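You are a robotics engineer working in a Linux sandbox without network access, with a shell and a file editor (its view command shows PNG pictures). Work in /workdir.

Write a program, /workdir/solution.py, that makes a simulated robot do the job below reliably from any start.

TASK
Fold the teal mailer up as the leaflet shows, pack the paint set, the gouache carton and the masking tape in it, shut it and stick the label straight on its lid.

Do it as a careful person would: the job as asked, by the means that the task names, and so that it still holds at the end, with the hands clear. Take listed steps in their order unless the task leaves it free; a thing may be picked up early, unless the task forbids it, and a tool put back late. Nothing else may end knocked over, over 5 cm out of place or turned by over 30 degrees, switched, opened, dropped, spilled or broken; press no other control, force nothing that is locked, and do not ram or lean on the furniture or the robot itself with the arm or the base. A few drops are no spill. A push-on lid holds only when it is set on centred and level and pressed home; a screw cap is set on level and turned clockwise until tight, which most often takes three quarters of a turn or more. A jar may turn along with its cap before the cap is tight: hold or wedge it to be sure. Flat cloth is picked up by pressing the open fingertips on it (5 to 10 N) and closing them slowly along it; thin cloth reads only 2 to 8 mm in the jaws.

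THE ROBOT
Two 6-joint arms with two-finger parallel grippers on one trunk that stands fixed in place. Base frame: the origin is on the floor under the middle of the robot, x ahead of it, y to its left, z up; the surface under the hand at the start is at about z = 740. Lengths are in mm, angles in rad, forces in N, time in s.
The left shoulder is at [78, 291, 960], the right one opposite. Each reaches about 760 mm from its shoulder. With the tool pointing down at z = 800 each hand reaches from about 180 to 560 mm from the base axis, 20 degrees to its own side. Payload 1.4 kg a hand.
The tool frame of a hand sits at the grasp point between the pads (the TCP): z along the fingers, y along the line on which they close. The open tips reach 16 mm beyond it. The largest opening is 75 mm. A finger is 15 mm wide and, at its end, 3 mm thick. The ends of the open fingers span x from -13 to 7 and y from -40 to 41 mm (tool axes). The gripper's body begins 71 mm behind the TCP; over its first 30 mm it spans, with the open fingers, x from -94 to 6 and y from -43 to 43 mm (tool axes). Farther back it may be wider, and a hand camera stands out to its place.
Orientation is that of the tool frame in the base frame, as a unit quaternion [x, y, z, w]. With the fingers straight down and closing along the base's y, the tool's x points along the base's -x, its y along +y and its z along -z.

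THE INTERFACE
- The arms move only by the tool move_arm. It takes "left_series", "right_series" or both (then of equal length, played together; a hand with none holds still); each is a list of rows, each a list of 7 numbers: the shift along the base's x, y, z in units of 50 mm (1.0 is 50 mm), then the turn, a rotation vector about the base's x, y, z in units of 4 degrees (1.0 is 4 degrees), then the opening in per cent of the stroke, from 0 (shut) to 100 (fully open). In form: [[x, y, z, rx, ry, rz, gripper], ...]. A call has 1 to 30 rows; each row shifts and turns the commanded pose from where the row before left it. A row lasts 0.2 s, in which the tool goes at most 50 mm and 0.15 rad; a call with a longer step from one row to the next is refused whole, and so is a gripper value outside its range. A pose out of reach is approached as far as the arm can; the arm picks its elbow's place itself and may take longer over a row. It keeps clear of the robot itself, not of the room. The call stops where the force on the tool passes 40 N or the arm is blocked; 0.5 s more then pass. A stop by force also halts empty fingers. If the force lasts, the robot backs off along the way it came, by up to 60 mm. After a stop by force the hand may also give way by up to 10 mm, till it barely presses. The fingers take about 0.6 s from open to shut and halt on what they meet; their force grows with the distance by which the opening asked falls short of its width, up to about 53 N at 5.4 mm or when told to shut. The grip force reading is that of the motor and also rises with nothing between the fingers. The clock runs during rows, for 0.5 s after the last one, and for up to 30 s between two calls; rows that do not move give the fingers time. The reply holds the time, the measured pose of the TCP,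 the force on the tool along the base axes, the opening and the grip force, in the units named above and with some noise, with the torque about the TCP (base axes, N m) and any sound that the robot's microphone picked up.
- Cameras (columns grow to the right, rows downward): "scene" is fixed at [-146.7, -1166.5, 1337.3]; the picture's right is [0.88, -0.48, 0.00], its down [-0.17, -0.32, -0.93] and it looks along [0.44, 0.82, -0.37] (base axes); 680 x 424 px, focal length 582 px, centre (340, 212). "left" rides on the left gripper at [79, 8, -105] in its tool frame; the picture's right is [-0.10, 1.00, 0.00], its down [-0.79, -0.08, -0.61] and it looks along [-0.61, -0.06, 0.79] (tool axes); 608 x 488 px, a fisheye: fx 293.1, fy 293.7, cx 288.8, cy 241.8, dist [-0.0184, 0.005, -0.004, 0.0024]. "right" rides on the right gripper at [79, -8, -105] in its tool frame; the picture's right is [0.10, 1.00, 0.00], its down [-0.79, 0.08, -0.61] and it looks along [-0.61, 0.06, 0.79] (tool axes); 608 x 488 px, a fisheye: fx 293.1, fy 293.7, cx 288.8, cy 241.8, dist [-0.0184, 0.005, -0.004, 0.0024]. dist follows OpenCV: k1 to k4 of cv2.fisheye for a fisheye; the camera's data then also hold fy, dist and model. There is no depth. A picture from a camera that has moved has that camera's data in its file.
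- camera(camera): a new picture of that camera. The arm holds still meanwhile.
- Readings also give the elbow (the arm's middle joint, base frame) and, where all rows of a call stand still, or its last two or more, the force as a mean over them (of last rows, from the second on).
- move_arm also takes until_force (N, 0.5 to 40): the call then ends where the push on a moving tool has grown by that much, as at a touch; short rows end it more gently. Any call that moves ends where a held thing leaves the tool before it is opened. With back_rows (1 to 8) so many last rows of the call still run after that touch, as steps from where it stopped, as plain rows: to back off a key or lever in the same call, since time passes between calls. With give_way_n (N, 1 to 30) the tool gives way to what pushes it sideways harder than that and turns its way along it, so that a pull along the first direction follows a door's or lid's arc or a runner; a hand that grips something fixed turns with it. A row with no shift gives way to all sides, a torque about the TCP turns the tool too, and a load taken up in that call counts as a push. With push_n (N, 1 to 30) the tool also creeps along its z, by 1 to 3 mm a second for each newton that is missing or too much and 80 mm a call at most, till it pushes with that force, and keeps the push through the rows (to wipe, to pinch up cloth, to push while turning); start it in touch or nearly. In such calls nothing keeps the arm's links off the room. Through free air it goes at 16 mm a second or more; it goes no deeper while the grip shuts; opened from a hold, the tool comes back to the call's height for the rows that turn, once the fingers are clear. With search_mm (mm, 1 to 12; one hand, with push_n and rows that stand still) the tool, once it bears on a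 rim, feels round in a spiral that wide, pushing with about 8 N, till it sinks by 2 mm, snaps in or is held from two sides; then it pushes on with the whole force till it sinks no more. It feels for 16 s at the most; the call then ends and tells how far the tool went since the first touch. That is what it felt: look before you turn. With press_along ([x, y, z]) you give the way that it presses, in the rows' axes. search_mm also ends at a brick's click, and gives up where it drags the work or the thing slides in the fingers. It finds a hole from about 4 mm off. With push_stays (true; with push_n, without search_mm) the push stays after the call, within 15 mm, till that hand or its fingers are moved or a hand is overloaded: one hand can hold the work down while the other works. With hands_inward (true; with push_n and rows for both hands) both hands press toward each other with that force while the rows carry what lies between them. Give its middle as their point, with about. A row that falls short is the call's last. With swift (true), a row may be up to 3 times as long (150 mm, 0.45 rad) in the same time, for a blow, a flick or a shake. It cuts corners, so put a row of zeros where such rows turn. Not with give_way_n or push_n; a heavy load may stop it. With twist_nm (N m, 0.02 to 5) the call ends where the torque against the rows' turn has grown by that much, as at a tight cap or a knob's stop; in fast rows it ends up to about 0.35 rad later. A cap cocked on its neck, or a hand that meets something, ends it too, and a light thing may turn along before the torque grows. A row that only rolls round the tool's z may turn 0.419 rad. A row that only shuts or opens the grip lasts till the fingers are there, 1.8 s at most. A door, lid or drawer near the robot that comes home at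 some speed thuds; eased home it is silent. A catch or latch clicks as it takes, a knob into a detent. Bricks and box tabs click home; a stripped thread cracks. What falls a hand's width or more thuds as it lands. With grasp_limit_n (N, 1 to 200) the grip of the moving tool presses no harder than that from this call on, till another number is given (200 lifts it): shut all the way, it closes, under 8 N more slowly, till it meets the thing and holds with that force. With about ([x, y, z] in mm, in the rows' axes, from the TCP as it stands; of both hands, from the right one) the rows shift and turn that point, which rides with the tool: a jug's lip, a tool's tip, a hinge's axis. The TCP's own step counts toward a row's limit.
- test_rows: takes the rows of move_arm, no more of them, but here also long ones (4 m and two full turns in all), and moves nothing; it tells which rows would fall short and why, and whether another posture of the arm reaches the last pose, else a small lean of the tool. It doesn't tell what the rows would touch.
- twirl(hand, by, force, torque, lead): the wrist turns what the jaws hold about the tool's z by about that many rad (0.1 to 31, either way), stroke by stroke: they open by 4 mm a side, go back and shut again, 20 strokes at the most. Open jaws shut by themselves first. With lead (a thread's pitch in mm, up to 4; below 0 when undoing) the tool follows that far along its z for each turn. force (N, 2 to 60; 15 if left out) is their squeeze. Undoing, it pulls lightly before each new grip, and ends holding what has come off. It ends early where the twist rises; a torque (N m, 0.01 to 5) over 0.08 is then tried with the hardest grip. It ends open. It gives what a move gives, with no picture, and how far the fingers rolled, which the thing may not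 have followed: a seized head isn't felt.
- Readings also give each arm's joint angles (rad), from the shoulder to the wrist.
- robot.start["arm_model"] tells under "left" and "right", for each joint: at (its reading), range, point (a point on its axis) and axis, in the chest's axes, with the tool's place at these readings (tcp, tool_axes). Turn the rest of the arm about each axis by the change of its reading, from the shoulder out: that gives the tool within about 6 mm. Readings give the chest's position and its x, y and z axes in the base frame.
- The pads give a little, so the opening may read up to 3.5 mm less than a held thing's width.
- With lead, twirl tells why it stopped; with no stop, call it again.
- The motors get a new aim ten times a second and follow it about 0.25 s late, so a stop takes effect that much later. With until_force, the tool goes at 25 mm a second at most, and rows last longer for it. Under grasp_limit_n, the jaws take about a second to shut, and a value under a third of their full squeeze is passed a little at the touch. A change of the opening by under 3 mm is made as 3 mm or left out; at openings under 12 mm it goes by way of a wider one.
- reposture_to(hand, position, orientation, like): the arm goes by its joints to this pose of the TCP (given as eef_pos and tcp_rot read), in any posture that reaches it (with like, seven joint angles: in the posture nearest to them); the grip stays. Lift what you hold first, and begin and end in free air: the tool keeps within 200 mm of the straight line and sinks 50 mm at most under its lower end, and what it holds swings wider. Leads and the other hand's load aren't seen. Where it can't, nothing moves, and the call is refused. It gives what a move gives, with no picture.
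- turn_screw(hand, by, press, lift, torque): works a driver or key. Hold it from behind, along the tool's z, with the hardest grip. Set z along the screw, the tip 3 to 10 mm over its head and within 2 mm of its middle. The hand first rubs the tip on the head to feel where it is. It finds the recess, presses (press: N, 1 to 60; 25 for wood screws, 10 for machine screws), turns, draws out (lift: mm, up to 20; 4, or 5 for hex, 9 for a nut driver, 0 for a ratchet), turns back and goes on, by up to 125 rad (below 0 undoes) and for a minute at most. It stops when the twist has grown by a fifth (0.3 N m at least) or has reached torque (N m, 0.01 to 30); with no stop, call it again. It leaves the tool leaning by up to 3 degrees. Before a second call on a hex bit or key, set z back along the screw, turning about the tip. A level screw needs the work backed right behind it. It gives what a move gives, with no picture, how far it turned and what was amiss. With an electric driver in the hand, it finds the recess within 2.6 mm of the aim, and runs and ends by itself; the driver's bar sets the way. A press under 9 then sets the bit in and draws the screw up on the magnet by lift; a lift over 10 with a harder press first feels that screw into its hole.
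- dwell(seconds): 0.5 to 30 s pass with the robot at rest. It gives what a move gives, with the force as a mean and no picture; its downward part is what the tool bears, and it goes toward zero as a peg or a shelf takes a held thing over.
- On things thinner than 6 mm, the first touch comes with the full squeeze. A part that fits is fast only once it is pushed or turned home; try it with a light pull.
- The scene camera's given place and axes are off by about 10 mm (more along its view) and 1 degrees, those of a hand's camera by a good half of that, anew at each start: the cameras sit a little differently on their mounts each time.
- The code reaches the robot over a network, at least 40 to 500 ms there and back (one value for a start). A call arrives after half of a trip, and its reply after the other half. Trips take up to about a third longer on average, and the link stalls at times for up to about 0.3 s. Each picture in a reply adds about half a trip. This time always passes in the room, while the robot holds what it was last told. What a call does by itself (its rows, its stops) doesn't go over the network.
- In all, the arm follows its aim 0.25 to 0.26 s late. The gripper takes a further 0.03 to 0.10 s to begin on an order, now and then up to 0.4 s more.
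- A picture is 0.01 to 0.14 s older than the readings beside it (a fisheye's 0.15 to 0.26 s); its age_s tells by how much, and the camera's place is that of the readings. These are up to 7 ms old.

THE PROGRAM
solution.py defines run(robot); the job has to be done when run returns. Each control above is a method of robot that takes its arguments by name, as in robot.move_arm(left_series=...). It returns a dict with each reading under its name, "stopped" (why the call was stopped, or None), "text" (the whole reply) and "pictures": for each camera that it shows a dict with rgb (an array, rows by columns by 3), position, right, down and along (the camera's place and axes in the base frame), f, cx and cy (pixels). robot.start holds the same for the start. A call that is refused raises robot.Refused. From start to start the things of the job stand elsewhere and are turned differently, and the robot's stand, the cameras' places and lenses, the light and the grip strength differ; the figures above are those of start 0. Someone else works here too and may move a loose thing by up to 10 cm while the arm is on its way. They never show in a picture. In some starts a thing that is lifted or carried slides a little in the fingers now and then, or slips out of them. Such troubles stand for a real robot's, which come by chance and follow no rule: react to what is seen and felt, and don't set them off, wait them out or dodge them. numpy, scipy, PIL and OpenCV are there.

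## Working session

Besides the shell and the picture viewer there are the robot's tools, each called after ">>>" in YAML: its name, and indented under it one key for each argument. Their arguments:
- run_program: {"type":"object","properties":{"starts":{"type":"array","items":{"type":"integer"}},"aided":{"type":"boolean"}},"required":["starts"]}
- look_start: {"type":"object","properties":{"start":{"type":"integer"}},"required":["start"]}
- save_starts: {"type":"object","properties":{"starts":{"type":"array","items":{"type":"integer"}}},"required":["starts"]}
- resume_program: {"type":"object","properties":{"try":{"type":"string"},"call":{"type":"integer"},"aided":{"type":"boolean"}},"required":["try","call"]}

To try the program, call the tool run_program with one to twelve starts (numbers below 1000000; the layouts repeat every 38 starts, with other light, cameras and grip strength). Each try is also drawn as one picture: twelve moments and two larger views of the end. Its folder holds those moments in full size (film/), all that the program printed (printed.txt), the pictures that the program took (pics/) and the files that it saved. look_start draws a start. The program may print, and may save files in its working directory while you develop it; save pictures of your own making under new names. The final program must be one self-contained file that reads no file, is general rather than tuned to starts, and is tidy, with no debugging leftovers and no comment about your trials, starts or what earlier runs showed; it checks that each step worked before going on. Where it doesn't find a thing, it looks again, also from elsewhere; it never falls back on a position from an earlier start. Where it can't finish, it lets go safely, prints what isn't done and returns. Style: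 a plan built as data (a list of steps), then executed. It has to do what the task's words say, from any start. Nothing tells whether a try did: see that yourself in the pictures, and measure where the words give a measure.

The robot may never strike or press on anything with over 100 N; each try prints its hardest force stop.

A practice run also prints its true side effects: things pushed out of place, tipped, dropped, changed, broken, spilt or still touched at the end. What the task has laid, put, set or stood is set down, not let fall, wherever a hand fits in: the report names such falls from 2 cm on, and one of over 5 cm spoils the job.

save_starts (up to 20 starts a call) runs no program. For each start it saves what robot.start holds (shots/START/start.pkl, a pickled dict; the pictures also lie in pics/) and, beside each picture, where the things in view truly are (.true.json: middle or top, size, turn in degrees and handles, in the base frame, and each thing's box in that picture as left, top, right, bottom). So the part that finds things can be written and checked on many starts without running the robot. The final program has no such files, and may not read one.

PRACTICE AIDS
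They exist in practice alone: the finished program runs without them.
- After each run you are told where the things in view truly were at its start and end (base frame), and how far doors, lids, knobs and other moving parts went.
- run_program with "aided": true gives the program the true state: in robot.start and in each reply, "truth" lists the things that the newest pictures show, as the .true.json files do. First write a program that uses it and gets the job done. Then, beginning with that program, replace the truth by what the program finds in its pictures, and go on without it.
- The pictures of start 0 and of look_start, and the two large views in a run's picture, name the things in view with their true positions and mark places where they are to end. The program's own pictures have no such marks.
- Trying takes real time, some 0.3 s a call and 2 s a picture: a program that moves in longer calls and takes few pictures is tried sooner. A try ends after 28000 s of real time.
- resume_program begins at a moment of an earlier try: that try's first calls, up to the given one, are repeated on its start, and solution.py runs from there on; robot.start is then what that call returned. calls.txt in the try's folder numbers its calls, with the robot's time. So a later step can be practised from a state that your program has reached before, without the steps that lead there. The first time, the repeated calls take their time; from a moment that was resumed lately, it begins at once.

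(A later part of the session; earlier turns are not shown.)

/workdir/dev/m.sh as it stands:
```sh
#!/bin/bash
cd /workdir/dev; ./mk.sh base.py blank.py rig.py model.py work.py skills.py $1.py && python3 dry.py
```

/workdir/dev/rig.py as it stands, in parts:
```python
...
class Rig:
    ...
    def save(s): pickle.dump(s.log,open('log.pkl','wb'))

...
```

View /workdir/runs/157_start1162/film.png

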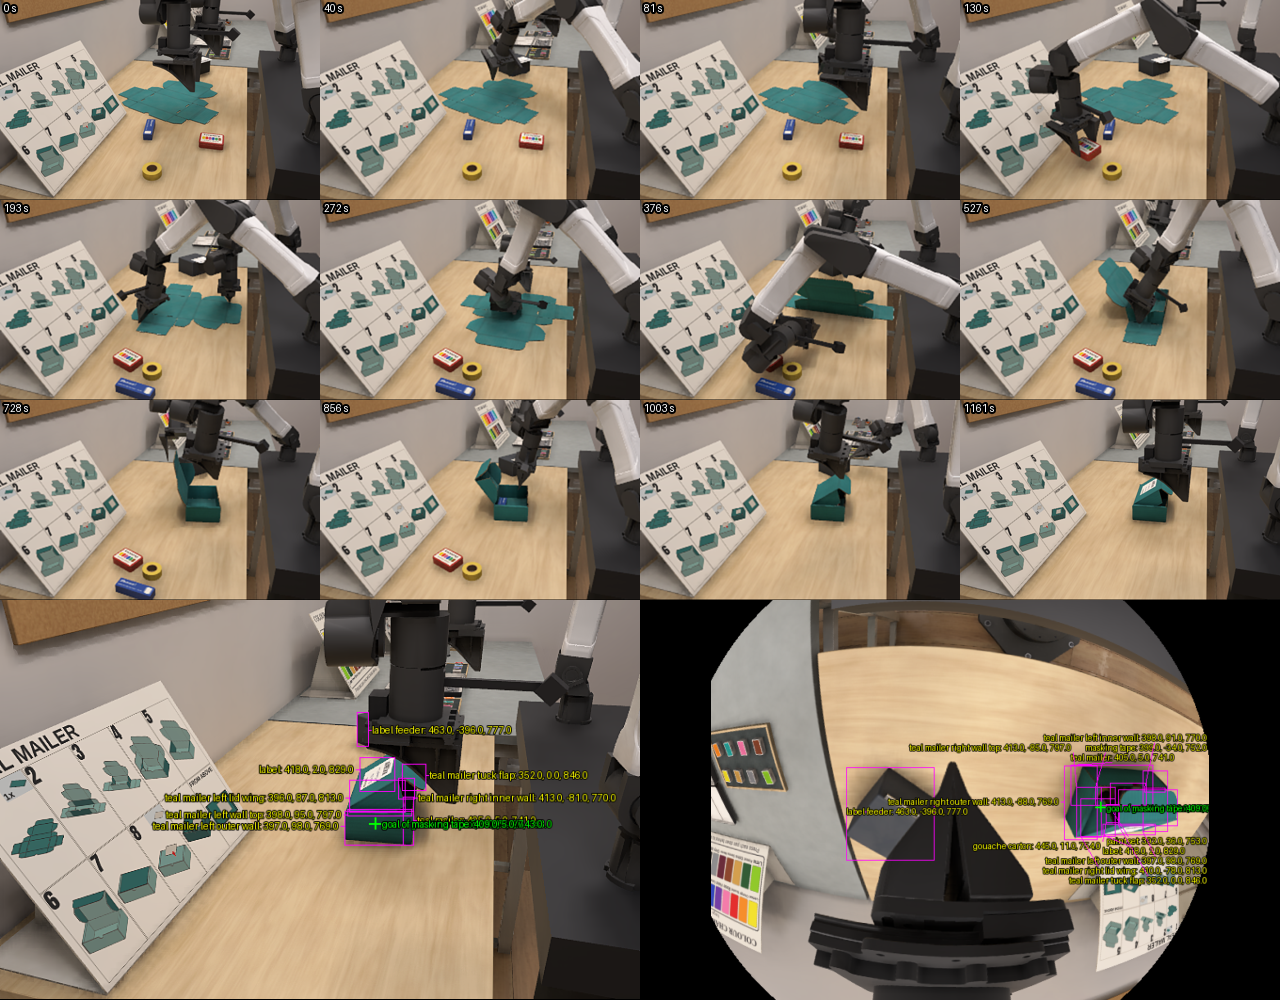

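```bash
cd /workdir/runs/157_start1162; ls; ls pics | tail -60 | tr '\n' ' '; tail -130 calls.txt | cut -c1-150
```

```text
calls.txt
film
film.png
pics
printed.txt
solution.py
482_right.json 482_right.png 484_left.json 484_left.png 491_right.json 491_right.png 498_right.json 498_right.png 499_right.json 499_right.png 534_right.json 534_right.png 535_left.json 535_left.png 537_right.json 537_right.png 544_left.json 544_left.png 547_left.json 547_left.png 549_left.json 549_left.png 551_left.json 551_left.png 553_left.json 553_left.png 571_left.json 571_left.png 573_right.json 573_right.png 575_right.json 575_right.png 577_right.json 577_right.png 579_right.json 579_right.png 581_right.json 581_right.png 583_right.json 583_right.png 585_right.json 585_right.png 596_left.json 596_left.png 598_right.json 598_right.png 600_right.json 600_right.png 602_right.json 602_right.png 604_right.json 604_right.png 606_right.json 606_right.png 608_right.json 608_right.png 610_right.json 610_right.png 620_left.json 620_left.png 442 910.4 s move_arm
443 912.2 s move_arm
444 914.2 s move_arm
445 917.1 s move_arm
446 917.2 s camera
447 917.6 s camera
448 921.5 s move_arm
449 926.2 s move_arm
450 928.2 s move_arm
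451 933.4 s move_arm
452 934.8 s move_arm
453 936.0 s move_arm
454 939.9 s move_arm
455 941.3 s move_arm
456 942.3 s move_arm
457 943.3 s move_arm
458 944.3 s move_arm
459 945.7 s move_arm
460 948.5 s move_arm
461 950.8 s move_arm
462 952.8 s move_arm
463 954.4 s move_arm
464 955.4 s move_arm
465 956.6 s move_arm
466 957.8 s move_arm
467 958.8 s move_arm
468 959.8 s move_arm
469 960.8 s move_arm
470 962.0 s move_arm
471 963.0 s move_arm
472 964.0 s move_arm
473 965.6 s move_arm
474 967.8 s move_arm
475 969.2 s move_arm
476 975.2 s move_arm
477 978.9 s move_arm
478 980.5 s move_arm
479 985.0 s move_arm
480 989.2 s move_arm
481 989.3 s camera
482 989.7 s camera
483 992.6 s move_arm
484 992.7 s camera
485 998.8 s move_arm
486 1000.8 s move_arm
487 1003.1 s move_arm
488 1005.1 s move_arm
489 1006.9 s move_arm
490 1007.0 s camera
491 1010.5 s move_arm
492 1013.1 s move_arm
493 1013.2 s camera
494 1016.1 s move_arm
495 1016.3 s camera
496 1018.9 s move_arm
497 1019.0 s camera
498 1023.6 s move_arm
499 1023.7 s camera
500 1029.2 s move_arm
501 1033.0 s move_arm
502 1037.0 s move_arm
503 1038.7 s move_arm
504 1041.7 s move_arm
505 1043.3 s move_arm
506 1047.3 s move_arm
507 1052.5 s move_arm
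508 1057.8 s move_arm
509 1062.8 s move_arm
510 1067.6 s move_arm
511 1072.4 s move_arm
512 1077.5 s move_arm
513 1082.9 s move_arm
514 1085.1 s move_arm
515 1088.9 s move_arm
516 1089.0 s camera
517 1091.9 s move_arm
518 1092.0 s camera
519 1096.0 s move_arm
520 1096.1 s camera
521 1098.3 s move_arm
522 1098.4 s camera
523 1100.5 s move_arm
524 1100.6 s camera
525 1102.6 s move_arm
526 1102.7 s camera
527 1105.0 s move_arm
528 1105.1 s camera
529 1107.0 s move_arm
530 1107.1 s camera
531 1108.1 s move_arm
532 1109.5 s move_arm
533 1110.5 s move_arm
534 1112.5 s move_arm
535 1113.3 s move_arm
536 1114.7 s move_arm
537 1115.7 s move_arm
538 1118.5 s move_arm
539 1120.5 s move_arm
540 1120.6 s camera
541 1123.3 s move_arm
542 1123.4 s camera
543 1127.3 s move_arm
544 1127.4 s camera
545 1129.7 s move_arm
546 1129.8 s camera
547 1131.9 s move_arm
548 1132.0 s camera
549 1134.1 s move_arm
550 1134.2 s camera
551 1136.5 s move_arm
552 1136.6 s camera
553 1138.7 s move_arm
554 1138.8 s camera
555 1139.8 s move_arm
556 1141.2 s move_arm
557 1142.2 s move_arm
558 1144.2 s move_arm
559 1145.0 s move_arm
560 1146.5 s move_arm
561 1147.5 s move_arm
562 1150.3 s move_arm
563 1152.3 s move_arm
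564 1152.4 s camera
565 1153.5 s move_arm
566 1154.9 s move_arm
567 1155.9 s move_arm
568 1157.9 s move_arm
569 1158.7 s move_arm
570 1160.1 s move_arm
571 1161.1 s move_arm
```

```bash
cd /workdir/runs/157_start1162; python -c "
from PIL import Image
n=['499_right','534_right','535_left','544_left']
im=Image.new('RGB',(1216,976))
for k,a in enumerate(n): im.paste(Image.open('pics/'+a+'.png'),(608*(k%2),488*(k//2)))
im.save('/workdir/v_1162a.png')"; cd /workdir/v3; cat c3.py e1.py off.py
```

```text
# ---------------------------------------------------------------- the mailer

BOARD = 3.0
SIDES = (1, -1)


def die_cut():
    """name: (parent, a point of the crease, the way from the crease to the free edge, outline), lying flat."""
    def whole(half):
        return half + [(-x, y) for x, y in half[::-1]]

    notch = [(5.5, -101.6), (9.5, -105.5), (10.9, -111)]
    panels = {
        'base': (None, None, None, whole([(93.2, -56.5), (93.2, 56.5)])),
        'front': ('base', (0, -56.5), (0, -1), whole(notch + [(89.9, -111), (89.9, -56.5)])),
        'back': ('base', (0, 56.5), (0, 1), whole([(89.9, 56.5), (89.9, 111.7)])),
        'lid': ('back', (0, 111.7), (0, 1), whole([(82, 111.7), (82, 221)])),
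        'flap': ('lid', (0, 221), (0, 1), whole([(77, 221), (77, 248), (74.5, 258), (68.5, 264), (60, 267.5)])),
    }
    ear = [(89.9, 59), (137.7, 59), (141.9, 63.5), (141.9, 93.3), (117.5, 107.3), (89.9, 109.4)]
    wing = [(82, 113), (89.9, 115.5), (103, 123), (112, 133.5), (127.5, 159.5), (127.5, 198), (82, 213.5)]
    for s in SIDES:
        for name, parent, outline in (
                ('front ear', 'front', [(x, -y) for x, y in ear]), ('back ear', 'back', ear), ('wing', 'lid', wing),
                ('outer', 'base', [(93.2, -57), (148.3, -57), (148.3, 57), (93.2, 57)]),
                ('top', ('outer', s), [(148.3, -53.8), (155.1, -53.8), (155.1, 53.8), (148.3, 53.8)]),
                ('inner', ('top', s), [(155.1, -53.8), (208, -50.4), (208, 50.4), (155.1, 53.8)])):
            panels[name, s] = (parent, (s * outline[0][0], 0), (s, 0), [(s * x, y) for x, y in outline])
    return panels


PANELS = die_cut()


def panel_pose(name, angles):
    """Carries points of the flat blank to where they lie with the creases at these angles."""
    parent, point, out, _ = PANELS[name]
    if parent is None:
        return np.eye(4)
    crease = about(np.r_[point, BOARD / 2], turn((out[1], -out[0], 0), angles.get(name, 0)))
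    return panel_pose(parent, angles) @ crease


def spot(name, angles, r, along):
    """A point r from a panel's crease on its outer face, the face's normal and the way up the panel."""
    _, point, out, _ = PANELS[name]
    P, out = panel_pose(name, angles), np.r_[out, 0]
    return apply(P, np.r_[point, 0] + out * r + np.abs(np.cross(out, Z)) * along), P[:3, 2], P[:3, :3] @ out


def hangs_on(name, crease):
    return name == crease or name is not None and hangs_on(PANELS[name][0], crease)


def flat_map():
    """The number of the panel at each half millimetre of the flat blank, and -1 beside it."""
    cells = np.full((1200, 1200), -1, np.int16)
    for k, panel in enumerate(PANELS.values()):
        cv2.fillPoly(cells, [np.int32(np.round(np.array(panel[3]) * 2 + 600))], k)
    return cells


FLAT = flat_map()


def panel_at(points):
    return FLAT[tuple(np.clip(points[..., k] * 2 + 600.5, 0, 1199).astype(int) for k in (1, 0))]


def rim(step=5.0):
    """Points round all panels of the flat blank; for each the way along the edge, the way out and the panel's number."""
    found = []
    for k, panel in enumerate(PANELS.values()):
        corners = np.c_[panel[3], np.zeros(len(panel[3]))]
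        sense = np.sign(np.cross(corners, np.roll(corners, -1, 0))[:, 2].sum())
        for a, b in zip(corners, np.roll(corners, -1, 0)):
            way, n = unit(b - a), math.ceil(norm(b - a) / step)
            found += [(a + (b - a) * t, way, np.cross(way, Z) * sense, k) for t in np.arange(1, n) / n]
    return [np.array(column) for column in zip(*found)]


RIM, RIM_WAY, RIM_OUT, RIM_PANEL = rim()
RIM_CUT = panel_at(RIM + RIM_OUT * 1.2) < 0


def panel_poses(angles):
    return np.array([panel_pose(name, angles) for name in PANELS])


def carried(poses, points):
    return np.einsum('nij,nj->ni', poses[:, :3, :3], points) + poses[:, :3, 3]


# ---------------------------------------------------------------- seeing the mailer

NEAR, FAR = (6, 3, 2), (16, 10, 6, 3, 2)        # how far off an edge is sought in each round of a fit, in pixels


def is_teal(rgb):
    r, g, b = np.moveaxis(np.asarray(rgb, np.float32), -1, 0)
    return ((g - r) / (g + r + 20) > 0.14) & (g > 0.76 * b)


def teal_votes(rgb):
    """1 for the mailer's teal, 0 for what is as dark as the robot, and -1 for all else."""
    return np.where(is_teal(rgb), 1.0, -1.0 * (rgb[..., 0] > 85))


def sight_lines(poses, eye, rays):
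    """How far each ray goes till it meets each panel; infinite where it misses."""
    back = inv(poses)
    eyes, rays = back[:, :3, :3] @ eye + back[:, :3, 3], np.einsum('kij,nj->kni', back[:, :3, :3], rays)
    t = (BOARD * (eyes[:, 2:] > BOARD / 2) - eyes[:, 2:]) / (rays[..., 2] + 1e-9)
    hit = panel_at(eyes[:, None] + rays * t[..., None]) == np.arange(len(poses))[:, None]
    return np.where(hit & (t > 0), t, np.inf)


def teal_borders(picture, T, angles):
    """The rim points at which teal should end, seen from T in the mailer's frame: panels, flat points, pixels, normals."""
    poses, eye = panel_poses(angles), T[:3, 3]
    P = poses[RIM_PANEL]
    upper = ((eye - carried(P, RIM)) * P[:, :3, 2]).sum(1, keepdims=True) > BOARD / 2
    near, far = RIM + Z * BOARD * upper, RIM + Z * BOARD * ~upper
    uv, *others = (picture.project(carried(P, p), T) for p in (near, near + RIM_WAY, near + RIM_OUT, far))
    along, out, edge = np.array(others) - uv
    normals = along[:, ::-1] * [1, -1] / (norm(along, axis=1, keepdims=True) + 1e-9)
    normals *= np.sign((out * normals).sum(1, keepdims=True))
    inside, *outside = (sight_lines(poses, eye, picture.rays(uv + k * normals, T)) for k in (-2.5, 1.5, 4))
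    own = inside[RIM_PANEL, np.arange(len(RIM))]
    shown = np.isfinite(own) & (np.minimum(inside, outside[0]).min(0) > np.minimum(own, norm(carried(P, near) - eye, axis=1)) - 3)
    alone = np.isinf(outside).all((0, 1)) | RIM_CUT & ((edge * normals).sum(1) > 1.3)
    keep = shown & alone & (norm(along, axis=1) > 0.2)
    return RIM_PANEL[keep], near[keep], uv[keep], normals[keep]


def find_edges(picture, pixels, normals, reach):
    """How far along each normal teal ends, whether it does, and whether the robot leaves that place in view."""
    t = np.arange(-reach - 4, reach + 4.01, 0.5)
    rgb = picture.sample(np.r_[pixels[:, None] + t[:, None] * normals[:, None], np.zeros((1, len(t), 2))])[:-1]
    green, tint = rgb[..., 1], rgb[..., 1] - rgb[..., 0]
    k, rows = np.arange(8, len(t) - 8), np.arange(len(pixels))[:, None]
    fall = tint[:, k - 2] + tint[:, k - 1] - tint[:, k + 1] - tint[:, k + 2]
    fall *= is_teal(rgb)[:, k - 5] & (tint[:, k + 3] < 0.6 * tint[:, k - 5]) & (green[:, k + 8] > 0.6 * green[:, k - 5])
    fall *= 1 - 0.5 * np.abs(t[k]) / reach
    window = fall.argmax(1)[:, None] + 8 + np.arange(-4, 5)
    slope = np.maximum(tint[rows, window - 1] - tint[rows, window + 1], 0) ** 2 + 1e-6
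    clear = (teal_votes(rgb[:, len(t) // 2 + np.array([-8, 8])]) != 0).all(1)
    return (slope * t[window]).sum(1) / slope.sum(1), fall.max(1) > 12, clear


def agreement(picture, T, angles, reach, crease='base'):
    """How many border points of the panels that hang on a crease find their edge, and how many are in view."""
    panels, _, pixels, normals = teal_borders(picture, T, angles)
    chosen = np.array([hangs_on(name, crease) for name in PANELS])[panels]
    offsets, good, clear = find_edges(picture, pixels[chosen], normals[chosen], reach)
    return (good * np.maximum(1 - (offsets / (reach + 1)) ** 2, 0)).sum(), (good | clear).sum()


def fit_borders(picture, frame, angles, free=(), slack=(1.0, 0.3), reaches=FAR):
    """Fits the mailer's frame and its free creases to a picture whose camera may be off by slack (mm, degrees).

    Gives the frame, the angles and the camera's pose in that frame.
    """
    spread = np.r_[30, 30, 8, np.repeat(slack, 3), [15] * len(free)]
    x = np.zeros(len(spread))

    def state(x):
        F = nudged(frame, [x[0], x[1], 0, 0, 0, x[2]])
        return F, {**angles, **{name: angles.get(name, 0) + d for name, d in zip(free, x[9:])}}, inv(F) @ nudged(picture.pose, x[3:9])

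    for reach in reaches:
        _, bent, T = state(x)
        panels, points, pixels, normals = teal_borders(picture, T, bent)
        offsets, good, _ = find_edges(picture, pixels, normals, reach)
        if good.sum() < 12:
            break

        def misfit(x):
            _, bent, T = state(x)
            return (((picture.project(carried(panel_poses(bent)[panels], points), T) - pixels) * normals).sum(1) - offsets)[good]

        errors = misfit(x)
        J = np.array([(misfit(x + 0.05 * e) - errors) / 0.05 for e in np.eye(len(x))]).T
        for _ in range(6):
            scale = max(0.5, 1.5 * np.median(np.abs(errors)))
            W = J.T / (1 + (errors / (2 * scale)) ** 2) / 4
            step = -np.linalg.solve(W @ J + np.diag(spread ** -2.0), W @ errors + x / spread ** 2)
            x, errors = x + step, errors + J @ step
    return state(x)


def find_blank(picture):
    """The flat blank's frame as one picture suggests it, by matching its shape to a view from above."""
    cell = 6.0
    xs, ys = np.arange(-100, 950, cell), np.arange(-650, 650, cell)
    grid = np.stack([*np.meshgrid(xs, ys), np.full((len(ys), len(xs)), TABLE)], -1)
    votes, best = np.float32(teal_votes(picture.sample(picture.project(grid)))), (0, np.eye(4))
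    patch = np.stack([*np.meshgrid(*[np.arange(-50, 51) * cell] * 2), np.zeros((101, 101))], -1)
    for yaw in range(0, 360, 4):
        shape = np.float32(panel_at(patch @ turn(Z, yaw)) >= 0)
        shape = 2 * shape - cv2.dilate(shape, np.ones((13, 13)))
        _, score, _, (i, j) = cv2.minMaxLoc(cv2.filter2D(votes, -1, shape, borderType=cv2.BORDER_CONSTANT))
        best = max(best, (score, on_table(xs[i], ys[j], yaw)), key=lambda b: b[0])
    return best[1]


def find_folded(picture, frame, angles):
    """The frame near a former one at which a partly folded mailer covers the most teal."""
    points = carried(panel_poses(angles)[RIM_PANEL], RIM - RIM_OUT * 5)[::5]
    shifts = np.stack([*np.mgrid[-130:131:10, -130:131:10], np.zeros((27, 27))], -1).reshape(-1, 3)
    best = (-np.inf, frame)
    for yaw in range(-42, 43, 6):
        F = nudged(frame, [0, 0, 0, 0, 0, yaw])
        scores = teal_votes(picture.sample(picture.project(apply(F, points) + shifts[:, None]))).sum(1)
        best = max(best, (scores.max(), shifted(F, shifts[scores.argmax()])), key=lambda b: b[0])
    return best[1]


class Mailer:
    """Where the mailer is taken to lie, and how far each of its creases is taken to be bent."""

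    def __init__(self):
        self.frame, self.angles = None, dict.fromkeys(PANELS, 0.0)

    def points(self):
        return apply(self.frame, carried(panel_poses(self.angles)[RIM_PANEL], RIM))

    def fit(self, picture, frame, free, reaches):
        """Its frame and angles by one picture, starting from a frame; also the share of its borders that agree."""
        frame, angles, T = fit_borders(picture, frame, self.angles, free, reaches=reaches)
        for crease in free:
            found, shown = agreement(picture, T, angles, 2, crease)
            if found < 0.7 * shown + 2:
                def score(angle):
                    found, shown = agreement(picture, T, {**angles, crease: angle}, 5, crease)
                    return found - 0.4 * shown - abs(angle - self.angles[crease]) / 40

                angle = max(range(-48, 91 if crease == 'lid' else 115, 6), key=score)
                frame, angles, T = fit_borders(picture, frame, {**angles, crease: angle}, free, reaches=NEAR)
        angles['lid'] = min(angles['lid'], 91)
        found, shown = agreement(picture, T, angles, 2)
        return found / max(shown, 50), frame, angles

    def locate(self, picture, free):
        """Updates the frame and the free creases; gives whether the picture showed the mailer clearly."""
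        fits = [self.fit(picture, self.frame, free, reaches) for reaches in (NEAR, FAR)]
        if max(fit[0] for fit in fits) < 0.7:
            rough = find_blank(picture) if self.angles['back'] < 20 else find_folded(picture, self.frame, self.angles)
            fits.append(self.fit(picture, rough, free, FAR))
        share, frame, angles = max(fits, key=lambda fit: fit[0])
        if share > 0.5:
            self.frame = frame
            self.angles.update(angles)
        return share > 0.5


# ---------------------------------------------------------------- the job

class Job:
    """All that is known about the robot and the things."""

    def __init__(self, robot):
        self.rig, self.mailer = Rig(robot), Mailer()
        self.goods = {thing.name: thing for thing in (
            Thing('gouache carton', (92, 28, 22), 0, 'blue', 8), Thing('paint set', (72, 54, 21), 3, 'red', 22),
            Thing('masking tape', (50, 50, 19), 25, 'yellow', 8))}
        self.label, self.label_grip = Thing('label', (80, 66, 0), 0, 'white'), None
        self.calibrated, self.room, self.stations, self.work_area, self.aside = False, None, {}, None, {}

    def hands(self, side):
        """The hand on this side of the mailer and the other one, in a frame that has that side at +x."""
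        near, far = self.rig.arms[::-side]
        return Hand(self.rig, near, self.mailer, side), Hand(self.rig, far, self.mailer, side)

    def retire(self, arm, end, over=150):
        if not agree(arm.goal(), end, 25, 5):
            self.rig.travel(arm, [shifted(arm.goal(), Z * max(0, TABLE + over - arm.goal()[2, 3])), end])

    def park(self, arm):
        self.retire(arm, pose([270, arm.side * 330, TABLE + 220], aim(0, 0, 180)))

    def stand_by(self, arm, offset=ZERO):
        """Takes a hand to its side of the mailer, from where its camera looks at it."""
        x, y = np.clip(self.mailer.frame[:2, 3], [320, -110], [430, 110])
        askew = np.interp(arm.side * (yaw_of(self.mailer.frame) + 90), [0, 10, 30], [0, 35, 0])
        arm.grip = 0
        self.retire(arm, pose([x - 30 - askew, y + arm.side * 190, TABLE + 215] + offset, aim(-65 * arm.side, 22, 180)))

    def sight(self, arm, *free):
        """Finds the mailer and the angles of some creases with one hand's camera; gives the picture."""
        for offset in ZERO, np.array([-30, 0, 70]), np.array([20, arm.side * 80, 50]):
            self.stand_by(arm, offset)
            picture = self.rig.look(arm)
            if self.mailer.locate(picture, free):
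                return picture
        raise Trouble('the mailer is not to be made out')

    def let_go(self):
        """Brings both hands to safety, whatever they were doing; goods in the jaws are first set down."""
        regardless = suppress(Trouble, self.rig.robot.Refused)
        for arm in sorted(self.rig.arms, key=lambda arm: arm.push[2] < -5):
            hand = Hand(self.rig, arm, Place(on_table(0, 0, 0)))
            with regardless:
                hand.move(hand.local(arm.now()), step=8)
                if arm.holding and arm.width > 15:
                    p, R = hand.goal()
                    hand.move((p * [1, 1, 0] + Z * 8, R), step=5, until_force=8)
            arm.holding = False
            with regardless:
                hand.move(hand.goal(), grip=min(arm.width + 25 * (arm.width > arm.grip + 0.6), OPEN), rest=3)
            with regardless:
                hand.withdraw(55 * (hand.tip()[2] < 200))
            with regardless:
                self.park(arm)


# ---------------------------------------------------------------- getting ready

def calibrate(job):
    """Fits the kinematics of both arms to views of the blank from many postures."""
    rig, mailer, survey = job.rig, job.mailer, Survey(job.rig)

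    def view(arm):
        picture = rig.look(arm)
        frame, _, camera = fit_borders(picture, find_blank(picture), {}, (), (15, 3), (30, 20, 12, 6, 3, 2))
        found, shown = agreement(picture, camera, {}, 2)
        if found > max(70, 0.7 * shown):
            slack = 15 if survey.count(arm) >= 3 else 70
            moved = mailer.frame is None or norm(apply(frame, RIM) - apply(mailer.frame, RIM), axis=1).max() > slack
            mailer.frame = survey.add(arm, camera, frame, moved)

    for arm, other in (rig.arms, rig.arms[::-1]):
        job.park(other)
        for (toward, tilt, camera), (out, inward, up) in SURVEY_VIEWS:
            middle = on_table(400, 0, 0)[:3, 3] if mailer.frame is None else apply(mailer.frame, Y * 40)
            middle[:2] = np.clip(middle[:2], [340, -130], [440, 130])
            way = heading(middle - shoulder(arm))
            rig.travel(arm, [within_reach(arm, pose(middle + bearing(way) * out + bearing(way - 90 * arm.side) * inward + Z * up,
                                                    aim(way - arm.side * toward, tilt, way - arm.side * camera)))])
            view(arm)
        if survey.count(arm) < 6:
            raise Trouble(f'the {arm.name} camera does not show the blank')
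        survey.trim(arm)
    job.calibrated = True


def lookouts(arm):
    """Poses from which a hand's camera overlooks its half of the table."""
    for x, y, z in (290, 120, 290), (280, 340, 290), (290, 550, 290), (400, 450, 270), (410, 230, 270), (410, 60, 270):
        yield pose([x, y * arm.side, TABLE + z], aim(0, 3, 180))


def spy(job, thing, picture, level=0):
    """Looks for one of the goods or for the label on its feeder in a picture."""
    if thing is not job.label:
        frame = find_thing(picture, thing, level, lambda x, y: 120 < x < 760 and -300 < y < 680)
    else:
        frame = find_thing(picture, thing, LABEL_HEIGHT, lambda x, y: 150 < x < 700 and -660 < y < -100)
        if frame is not None:
            frame = max(thing.alike(frame), key=lambda F: F[0, 1])
            label, feeder = (np.median(picture.sample(picture.project(apply(frame, part))[None]))
                             for part in (area(-35, 35, -28, 28), area(-45, 45, 50, 95)))
            frame = frame if feeder < 0.6 * label + 25 else None
    if frame is not None:
        thing.frame = frame
    return frame is not None


def search(job, arm, things, least=0):
    """Looks from one lookout after another till it has seen these things; gives the pictures."""
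    pictures, missing, arm.grip = [], set(things), 0
    for T in lookouts(arm):
        job.rig.cross(arm, T) if not pictures else job.rig.travel(arm, [T])
        pictures.append(job.rig.look(arm))
        missing -= {thing for thing in things if spy(job, thing, pictures[-1])}
        if not missing and len(pictures) >= least:
            return pictures
    raise Trouble('not to be seen: ' + ', '.join(thing.name for thing in missing))


def look_round(job):
    """Maps the table, finds the goods and the label, and chooses the mailer's stations."""
    rig, goods = job.rig, list(job.goods.values())
    pictures = search(job, rig.right, [job.label], 3)
    job.park(rig.right)
    pictures += search(job, rig.left, goods, 3)
    loose = [job.mailer.points()] + [apply(thing.frame, block(*thing.size + 30)) for thing in goods]
    job.room = Room(pictures, loose, apply(job.label.frame, FEEDER))
    job.stations = {name: job.room.station(*needs) for name, needs in
                    (('sideways', SIDEWAYS), ('facing', FACING), ('closing', CLOSING))}
    sideways, facing, _ = job.stations.values()
    disc = block(430, 430, 0, 215)
    job.work_area = Clearance(covered_by(
        np.r_[apply(sideways, np.r_[RIM, disc, area(-40, 50, 260, 315)]), apply(facing, np.r_[disc, area(-255, 0, -60, 90)])]))
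import glob,pickle,json,sys,time,os
os.makedirs('/tmp/dry',exist_ok=True); os.chdir('/tmp/dry')
for _f in sorted(glob.glob('/workdir/v3/[cde][0-9].py'))+['/workdir/v3/dbg.py']: exec(compile(open(_f).read(),_f,'exec'))
def start(s): return pickle.load(open(f'/workdir/shots/{s}/start.pkl','rb'))
def truth(s):
    T={}
    for c in ('scene','left','right'):
        for t in json.load(open(f'/workdir/shots/{s}/pics/000_{c}.true.json'))['things']: T[t['name']]=t
    return T
def sheet(ims,n,fn='/tmp/m.png'):
    H=max(i.shape[0] for i in ims); W=max(i.shape[1] for i in ims)
    ims=[cv2.copyMakeBorder(np.ascontiguousarray(i),0,H-i.shape[0],0,W-i.shape[1],0) for i in ims]
    while len(ims)%n: ims.append(ims[0]*0)
    cv2.imwrite(fn,np.vstack([np.hstack(ims[i:i+n]) for i in range(0,len(ims),n)])[...,::-1])
import itertools
ST=start(13); RIG=Rig(type('R',(),{'start':ST}))
def hands(F,side=1):
    m=Mailer(); m.frame=F; near,far=RIG.arms[::-side]
    return Hand(RIG,near,m,side),Hand(RIG,far,m,side)
def st(h,p,R,f=(0,0,0),pt=TIP,w=0,q=None):
    """margin, balls, guard, body gap, tool pose in the (mirrored) mailer frame, q"""
    a=h.arm; h.work_with(pt); T=h.pose(np.array(p,float),R); q,e=a.solve(T,a.rest if q is None else q)
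    qc=q+a.point_jacobian(q).T@(h.axes()@np.array(f,float))*(1+FLEX)/STIFFNESS
    m=-e/100 if e>1 else min(min((x-a.limits[0]).min(),(a.limits[1]-x).min(),x[2]-.45) for x in (q,qc))
    B=balls(a,qc); body=np.where(B[:,2]-B[:,3]<860,B[:,0]-B[:,3]-168,99).min()
    return dict(m=m,B=balls(a,q),G=guard(a,qc),body=body,T=pose(np.array(p,float)-R@pt,R),q=q,w=w)
def cl(s,A,skip=25):
    c=clear(s['T'],s['w'],A,skip,99); return min([(v,k) for k,v in c.items()]+[(99,'')])
def path(h,stops):
    """stops: (angles,p,R,f,pt,w)"""
    out=[]; q=None
    for A,*x in stops: s=st(h,*x,q=q); q=s['q']; s['A']=A; out.append(s)
    return out
def report(P,skip=25): return dict(m=round(min(s['m'] for s in P),2),body=round(min(s['body'] for s in P)),cl=[cl(s,s['A'],skip) for s in P])
def pair(s,P): return min(apart(s['T'],s['w'],x['T'],x['w']) for x in P),min(gap(s['G'],x['G']) for x in P)
def search(cases,p,f,tilts=(0,15,30,45,55),towards=range(0,360,20),cams=range(0,360,45),n=6,pt=TIP,w=0,skip=25):
    """cases: (hand, path of the other hand)"""
    out=[]
    for tilt in tilts:
        for to in (towards if tilt else [0]):
            for cam in cams:
                R=aim(to,tilt,to+cam); s=dict(T=pose(np.array(p,float)-R@pt,R),w=w)
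                c=min(cl(s,x['A'],skip) for x in cases[0][1][::2]+cases[0][1][-1:])
                if c[0]<3: continue
                r=[]
                for h,P in cases:
                    s=st(h,p,R,f,pt,w); r.append((s['m'],s['body'],*pair(s,P)))
                    if s['m']<.08: break
                r=np.min(r,0)
                if r[0]>=.08: out.append((min(r[1]+10,r[2],r[3],c[0]+8,40)+10*min(r[0],.5),(to,tilt,(to+cam)%360),r.round(2).tolist(),c))
    for x in sorted(out,key=lambda x:-x[0])[:n]: print(round(x[0]),x[1],'m%.2f body%.0f gap%.0f guard%.0f'%tuple(x[2]),x[3])
def face(name,A,x,r,off=-3):
    """a point off the outer face of a panel (flat coordinates) and its normal"""
    P=panel_pose(name,A); return apply(P,[x,r,off]),P[:3,2]
def pics(run,s='*'):
    out=pickle.load(open(glob.glob(f'/workdir/runs/{run}_start{s}/pics.pkl')[0],'rb'))
    for d in out: d['p']=Picture.__new__(Picture); d['p'].__dict__.update(d['data'])
    for d in out:
        if d['p'].rgb.ndim<3: d['p'].rgb=cv2.imdecode(d['p'].rgb,1)[...,::-1].copy()
    return out
def load(run,name,s='*'): return pickle.load(open(glob.glob(f'/workdir/runs/{run}_start{s}/ck_{name}.pkl')[0],'rb'))[0]
```

View /workdir/v_1162a.png

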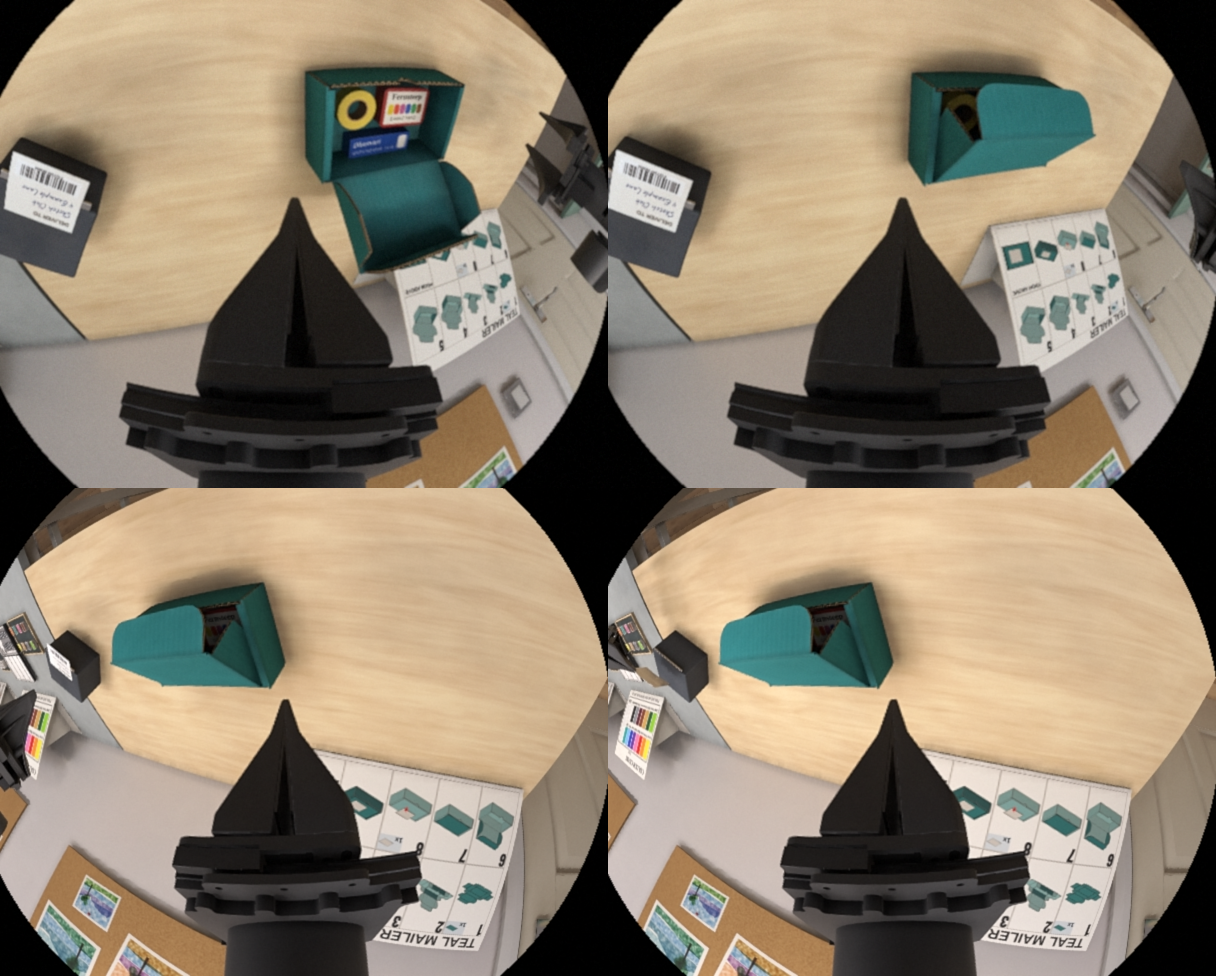

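```bash
cd /workdir/v3; cat m.sh; cat dbg.py; ./m.sh 'GIVE_UP=3'
```

```text
#!/bin/bash
# m.sh 'python lines' : builds the instrumented solution
cd /workdir/v3; (cat [cde][0-9].py dbg.py; echo "$1"; [ -n "$2" ] && cat $2.py) > ../solution.py; python3 -m py_compile ../solution.py

# ================================================================ development harness
import sys,types,pickle,glob,traceback,os,time
np.set_printoptions(precision=1,suppress=True,linewidth=200)
NAMES={'front wall':'front','back wall':'back','lid':'lid','tuck flap':'flap'}
for s_,n_ in {1:'right',-1:'left'}.items():
    for k_,v_ in {'front ear':'front ear','back ear':'back ear','lid wing':'wing','outer wall':'outer','wall top':'top','inner wall':'inner'}.items(): NAMES[n_+' '+k_]=(v_,s_)
def short(n): return n[:2] if isinstance(n,str) else ''.join(w[0] for w in n[0].split()).upper()+('r' if n[1]>0 else 'l')
HAND_BALLS=np.array([[-4,0,0,10],[-14,0,-22,22],[-25,0,-48,32],[-62,0,-58,24],[-18,20,-85,26],[-18,-20,-85,26],[-70,20,-85,26],[-70,-20,-85,26],[-44,0,-125,32],[-44,0,-166,36],[75,0,-115,22],[45,0,-125,12],[15,0,-125,12]],float)
GUARD=np.array([[0,-3,-4,7,8],[0,-86,-5,-57,11],[0,-2,28,-58,9],[0,-2,-28,-58,9],[0,-38,-6,-132,19],[0,-89,35,-71,7],[0,-85,-38,-86,8],[0,-43,0,-162,34],[0,91,0,-118,7],[0,48,0,-117,7],
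  [1,34,-3,-13,29],[2,-1,9,-1,49],[2,-9,-42,71,23],[2,-17,-39,12,26],[1,-30,2,-4,31],[3,-3,7,-10,47],[3,-4,8,22,44],[3,-2,-32,65,32],[3,0,-27,107,37],[3,-12,-30,142,38],[3,-24,-32,178,39],[3,0,0,224,46],[3,-11,3,266,56],[3,-41,-45,212,49]],float)
def _axes(z,x):
    z=unit(z); x=unit(x-z*(x@z)); return np.c_[x,np.cross(z,x),z]
def gap(A,B): return (norm(A[:,None,:3]-B[None,:,:3],axis=2)-A[:,None,3]-B[None,:,3]).min()
def guard(a,q):
    T,P,A=a.nominal(q); F=np.array([T,pose(P[4],_axes(A[5],A[4])),pose(P[3],_axes(A[4],A[3])),pose(P[3],_axes(P[2]-P[3],A[3]))])[GUARD[:,0].astype(int)]
    return np.c_[np.einsum('kij,kj->ki',F[:,:3,:3],GUARD[:,1:4])+F[:,:3,3],GUARD[:,4]]
def balls(a,q,real=True):
    T=a.actual(q)[0] if real else a.nominal(q)[0]
    return np.c_[apply(T,HAND_BALLS[:,:3]),HAND_BALLS[:,3]]
def hand_points(w):
    P=[]
    for z,x0,t in zip(*[np.interp(np.linspace(15,-57,19),[-57,-40,-20,0,15],v) for v in ([-57,-40,-20,0,15],[-100,-58,-39,-20,-8],[22,16,9,5,3])]):
        for x in np.linspace(x0,5,max(3,int((5-x0)/8))):
            for s in (1,-1): P+=[(x,s*w/2,z),(x,s*(w/2+t),z)]
    P+=[(x,y,z) for x in np.linspace(-94,6,9) for y in np.linspace(-43,43,7) for z in (-63,-90)]
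    P+=[(-44+30*math.cos(a),30*math.sin(a),z) for a in np.arange(8)*math.pi/4 for z in (-110,-140,-170,-195)]
    P+=[(x,y,z) for x in (62,88) for y in (-22,0,22) for z in (-98,-130)]
    return np.array(P,float)
from scipy.spatial import cKDTree
import functools
@functools.lru_cache(None)
def cloud(w):
    P=list(hand_points(w))+[(x,y,z) for x in np.linspace(-94,6,11) for y in np.linspace(-43,43,10) for z in (-63,-76,-89,-102) if z in (-63,-102) or x in (-94,6) or abs(y)==43]
    P+=[(x,y,-122) for x in range(0,70,10) for y in (-10,10)]+[(x,y,z) for x in (62,75,88) for y in (-22,-11,0,11,22) for z in (-98,-114,-130)]
    P+=[(-44+33*cos(a),33*sin(a),z) for a in range(0,360,24) for z in range(-110,-200,-12)]
    P=np.array(P,float); return P,cKDTree(P)
def apart(A,wa,B,wb):
    return cloud(5*round(wa/5))[1].query(apply(inv(A)@B,cloud(5*round(wb/5))[0]),distance_upper_bound=60)[0].min().clip(0,60)-3
def panel_gap(P,angles,name):
    L=apply(inv(panel_pose(name,angles)),P); a=np.array(PANELS[name][3],float); d=np.roll(a,-1,0)-a; r=L[:,None,:2]-a
    t=np.clip((r*d).sum(2)/(d*d).sum(1),0,1); e=norm(r-t[...,None]*d,axis=2).min(1)
    cross=((r[...,1]<0)!=(r[...,1]<d[:,1]))&(r[...,0]<d[:,0]*r[...,1]/(d[:,1]+1e-9)); e[cross.sum(1)%2==1]=0
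    return np.hypot(e,np.maximum(np.abs(L[:,2]-1.5)-1.5,0))
def clear(T,w,angles,skip=25,below=12):
    H=hand_points(w); P=apply(T,H[H[:,2]<15-skip])
    d={short(n):panel_gap(P,angles,n).min() for n in PANELS}; d['table']=P[:,2].min()
    return {n:round(v) for n,v in sorted(d.items(),key=lambda t:t[1])[:3] if v<below}
class Spy:
    def __init__(s,robot):
        s.robot=robot; s.start=robot.start; s.calls=0; s.A={}; s.F=None; s.things={}; s.shown={}; s.t=0; s.see(robot.start); s.file=open('trace.txt','w'); s.warn={}; s.pics=[]; s.sounds=[]
    def see(s,r):
        s.t=r.get('time',s.t)
        if 'left_joint angles' in r: s.last=r; s.moved=s.calls
        for t in r.get('truth') or []:
            n=t['name'].replace('teal mailer ',''); s.things[n]=t
            if n in NAMES and 'now' in t: s.A[NAMES[n]]=t['now']
            if n=='teal mailer': s.F=t
    def state(s,full=False):
        d={short(n):round(v) for n,v in s.A.items()}
        if s.F: d['@']=(*[round(c) for c in s.F['centre']],round(s.F['yaw']),round(s.F.get('tilt',0)))
        o=' '.join(f'{k}={v}'.replace(' ','') for k,v in d.items() if (v if full else v!=s.shown.get(k,0))); s.shown=d; return o
    def log(s,*a): print(*a,file=s.file,flush=True)
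    def __getattr__(s,name):
        if name=='Refused': return s.robot.Refused
        def call(**kw):
            r=getattr(s.robot,name)(**kw); s.calls+=1; s.see(r); return r
        return call
SPY=None; JOB=None
def note(*a): SPY.log('   #',*a)
def say(*a): print(*a); SPY.log('   ##',*a)
_row=Arm.row; _send=Rig.send; _look=Rig.look
def row(a,T,push,grip):
    r=_row(a,T,push,grip); a.__dict__.setdefault('_rows',[]).append((a.target,a.target+a.bend,grip)); return r
def send(g,rows,options):
    n=max(map(len,rows.values())); Q=[a.__dict__.pop('_rows',None) or [(a.target,a.target+a.bend,a.grip)]*n for a in g.arms]; w=[]
    gs=min(apart(*[v for a,q in zip(g.arms,Q) for v in (a.actual(q[i][0])[0],q[i][2])]) for i in range(n)); gc=min(gap(*(guard(a,q[i][1]) for a,q in zip(g.arms,Q))) for i in range(n))
    if gs<10 or gc<10: w.append(f'GAP{gs:.0f}/{gc:.0f}')
    for a,q in zip(g.arms,Q):
        if a.name+'_series' not in rows: continue
        qc=np.array([x[1] for x in q]); lim=np.minimum(qc-a.limits[0],a.limits[1]-qc).min(0)
        if lim.min()<.02: w.append(f'{a.name[0]}JOINT{lim.argmin()}')
        B=np.concatenate([balls(a,x,False) for x in qc])
        if 'DRY' in globals() and JOB.mailer.frame is not None:
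            Fi=inv(JOB.mailer.frame); A=JOB.mailer.angles; hits={}
            for i,x in enumerate(q):
                T=Fi@a.actual(x[0])[0]
                for k,v in clear(T,x[2],A,0 if TRAVEL else 35,12 if TRAVEL else 3).items(): hits[k]=min(hits.get(k,(99,)),(v,i))
                G=guard(a,x[0])[10:]; P=apply(Fi,G[:,:3]); v=min([(panel_gap(P,A,k)-G[:,3]).min() for k in PANELS]+[(P[:,2]-G[:,3]).min()])
                if v<10: hits['arm']=min(hits.get('arm',(99,)),(round(v),i))
            if hits: w.append(a.name[0]+'HIT '+' '.join(f'{k}:{v}@{i}' for k,(v,i) in hits.items()))
        b=min(off_trunk(a.nominal(x)[0]) for x in qc)
        if b<5: w.append(a.name[0]+f'BODY{b:.0f}')
    try:
        r=_send(g,rows,options)
        if r: w.append(f'HALT{r}')
        if 'of reach' in SPY.last['text']: w.append('SHORT')
        return r
    except Trouble as e: w.append('STOP '+str(e)[:75]+' '.join(l[58:140] for l in SPY.last['text'].split('\n') if 'of reach' in l)); raise
    finally:
        F=JOB.mailer.frame if JOB.mailer.frame is not None else np.eye(4); o=[]
        for a in g.arms:
            if a.name+'_series' not in rows: continue
            T=inv(F)@a.now(); p=apply(T,a.point); e=p-apply(inv(F)@a.goal(),a.point); f=F[:3,:3].T@a.push
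            i=lambda v:','.join(f'{x:.0f}' for x in v)
            o.append(f'{a.name[0].upper()} {i(p)} e{i(e)}'+(f' f{i(f)}' if norm(f) else '')+f' w{a.width:.0f}')
            c=clear(T,a.width,SPY.A or JOB.mailer.angles,below=4)
            if c: o.append('!'+','.join(c))
        if 'label' in SPY.things and JOB.mailer.angles['lid']>80: w.append(result().split('label=')[-1].split(' ')[0])
        snd=[l for l in SPY.last['text'].split('\n') if 'sound' in l.lower() or 'heard' in l.lower()]
        SPY.log(SPY.calls,*o,'|',SPY.state(),*w,*snd)
        if w: SPY.warn[SPY.calls]=w
def look(g,a):
    p=_look(g,a); SPY.pics.append(dict(call=SPY.calls,arm=a.name,data=dict(p.__dict__,rgb=cv2.imencode('.jpg',p.rgb[...,::-1],[cv2.IMWRITE_JPEG_QUALITY,97,cv2.IMWRITE_JPEG_SAMPLING_FACTOR,cv2.IMWRITE_JPEG_SAMPLING_FACTOR_444])[1]),gauge=getattr(JOB,'gauge',None),A=dict(SPY.A),F=SPY.F,frame=JOB.mailer.frame,angles=dict(JOB.mailer.angles),things=dict(SPY.things),tools={b.name:(b.now(),b.width) for b in g.arms})); return p
TRAVEL=False; _travel=Rig.travel
def travel(g,*a,**k):
    global TRAVEL
    TRAVEL=True
    try: _travel(g,*a,**k)
    finally: TRAVEL=False
Rig.travel=travel
Arm.row=row; Rig.send=send; Rig.look=look
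_m=types.ModuleType('sol'); sys.modules['sol']=_m
for _k,_v in list(globals().items()):
    if isinstance(_v,type) and _v.__module__==Arm.__module__ and _v is not Arm: setattr(_m,_k,_v); _v.__module__='sol'
_m.Arm=Arm; Arm.__module__='sol'
def ck(name):
    r=JOB.rig.robot; JOB.rig.robot=None
    pickle.dump((JOB,SPY.moved,SPY.A,SPY.F,SPY.things),open(f'ck_{name}.pkl','wb')); JOB.rig.robot=r
    print(name,SPY.moved,stamp(SPY.last),file=open('cks.txt','a'))
def stamp(r): return '_'.join(f'{v:.2f}' for v in [*r['left_joint angles'],*r['right_joint angles'],r['time']])
def begin(robot):
    """A fresh job, or the checkpoint of an earlier try that matches the readings."""
    global SPY,JOB
    SPY=Spy(robot); k=0
    if robot.start['time']>1:
        now=np.array(stamp(robot.start).split('_'),float); best=[]
        for f in sorted(glob.glob('/workdir/runs/*/cks.txt'))[-60:]:
            for l in open(f):
                n,c,s=l.split(); d=np.array(s.split('_'),float)-now; best.append((abs(d[:-1]).sum()+abs(d[-1])/100,f,n))
        d,f,n=min(best,key=lambda b:(b[0],-float(b[2]))); k=int(n.split('.')[0]); print('resume',f.split('/')[-2],n,round(d,2))
        JOB,SPY.calls,SPY.A,SPY.F,SPY.things=pickle.load(open(f.replace('cks.txt',f'ck_{n}.pkl'),'rb')); JOB.rig.robot=SPY; SPY.state(); SPY.moved=SPY.calls
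        k+=(k>5 and int(f.split('/')[-2][:3])<=151)
    else: JOB=Job(SPY)
    if 'DRY' in globals(): robot.bind(JOB)
    return k
def tframe(t): return on_table(*t['centre'][:2],t['yaw'])
def true_frame(): return getattr(JOB,'gauge',np.eye(4))@tframe(SPY.F)
def off(A,B,period=360):
    E=inv(B)@A; return f'{E[0,3]:.0f},{E[1,3]:.0f},{(yaw_of(E)+period/2)%period-period/2:.0f}'
_locate=Mailer.locate; _spy=spy
def locate(m,picture,free):
    t=time.process_time(); ok=_locate(m,picture,free)
    if SPY.F: SPY.log('   # SEE' if ok else '   # BLIND',off(m.frame,true_frame()),*[f'{short(n)}={m.angles[n]:.0f}/{SPY.A.get(n,0):.0f}' for n in PANELS if abs(m.angles[n]-SPY.A.get(n,0))>(3 if n in free else 12)],*[f't{time.process_time()-t:.1f}']*(time.process_time()-t>1))
    else: SPY.log('   # SEE' if ok else '   # BLIND',off(m.frame,on_table(0,0,0)),*[f'{short(n)}={m.angles[n]:.0f}' for n in free])
    return ok
def spy(job,thing,*a):
    ok=_spy(job,thing,*a)
    if ok: SPY.log('   # SPY',thing.name[:5],off(thing.frame,getattr(JOB,'gauge',np.eye(4))@tframe(SPY.things[thing.name]) if thing.name in SPY.things else on_table(0,0,0),1 if thing.round else 180))
    return ok
Mailer.locate=locate
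_le=label_error
def label_error(job,*a):
    E=_le(job,*a); SPY.log('   # LAB',off(inv(E)@job.mailer.frame,job.mailer.frame),'true',result().split('label=')[-1].split(' ')[0]); return E
def result():
    if not SPY.F: return ''
    F=tframe(SPY.F)
    return ' '.join(f"{n[:5]}={off(tframe(t),F,180)},z{t['centre'][2]-740:.0f},t{t.get('tilt',0):.0f}" for n,t in SPY.things.items() if n in ('label',*JOB.goods))
STOP=99; GIVE_UP=99; SPAN=99
def experiment(robot):
    first=begin(robot); line=[]; fails=0
    for k,step in list(enumerate(PLAN))[first:min(STOP,first+SPAN+(first==4))]:
        n=[0,0]
        def act(*a):
            n[0]+=1; SPY.log('   # ACT',k,step.act.__name__,*step.args); step.act(*a)
            if k==0 and SPY.F: JOB.gauge=JOB.mailer.frame@inv(tframe(SPY.F))
        def done(*a):
            ck(f'{k}.{n[1]}'); n[1]+=1; return step.done(*a)
        c=SPY.moved; SPY.log(f'   # STEP{k}',step.words,SPY.state(True))
        try: ok=carry_out(JOB,step._replace(act=act,done=done,tries=min(step.tries,GIVE_UP) if k>3 else step.tries))
        finally:
            if n[0]: print(f'{k}@{c}'+(f'x{n[0]}' if n[0]!=1 else ''),end=' ')
        if not ok and step.vital: say('FAILED',step.words); return
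    ck(f'{k+1}.0')
    if k+1>=len(PLAN): JOB.let_go()
def run(robot):
    try: experiment(robot)
    except Trouble as e: say('TROUBLE',e)
    except Exception as e: SPY.log(traceback.format_exc()); say('CRASH',repr(e)[:100])
    finally:
        if SPY:
            say('END',SPY.calls,f't{SPY.t:.0f}',SPY.state(True),result()); pickle.dump(SPY.pics,open('pics.pkl','wb'))
```

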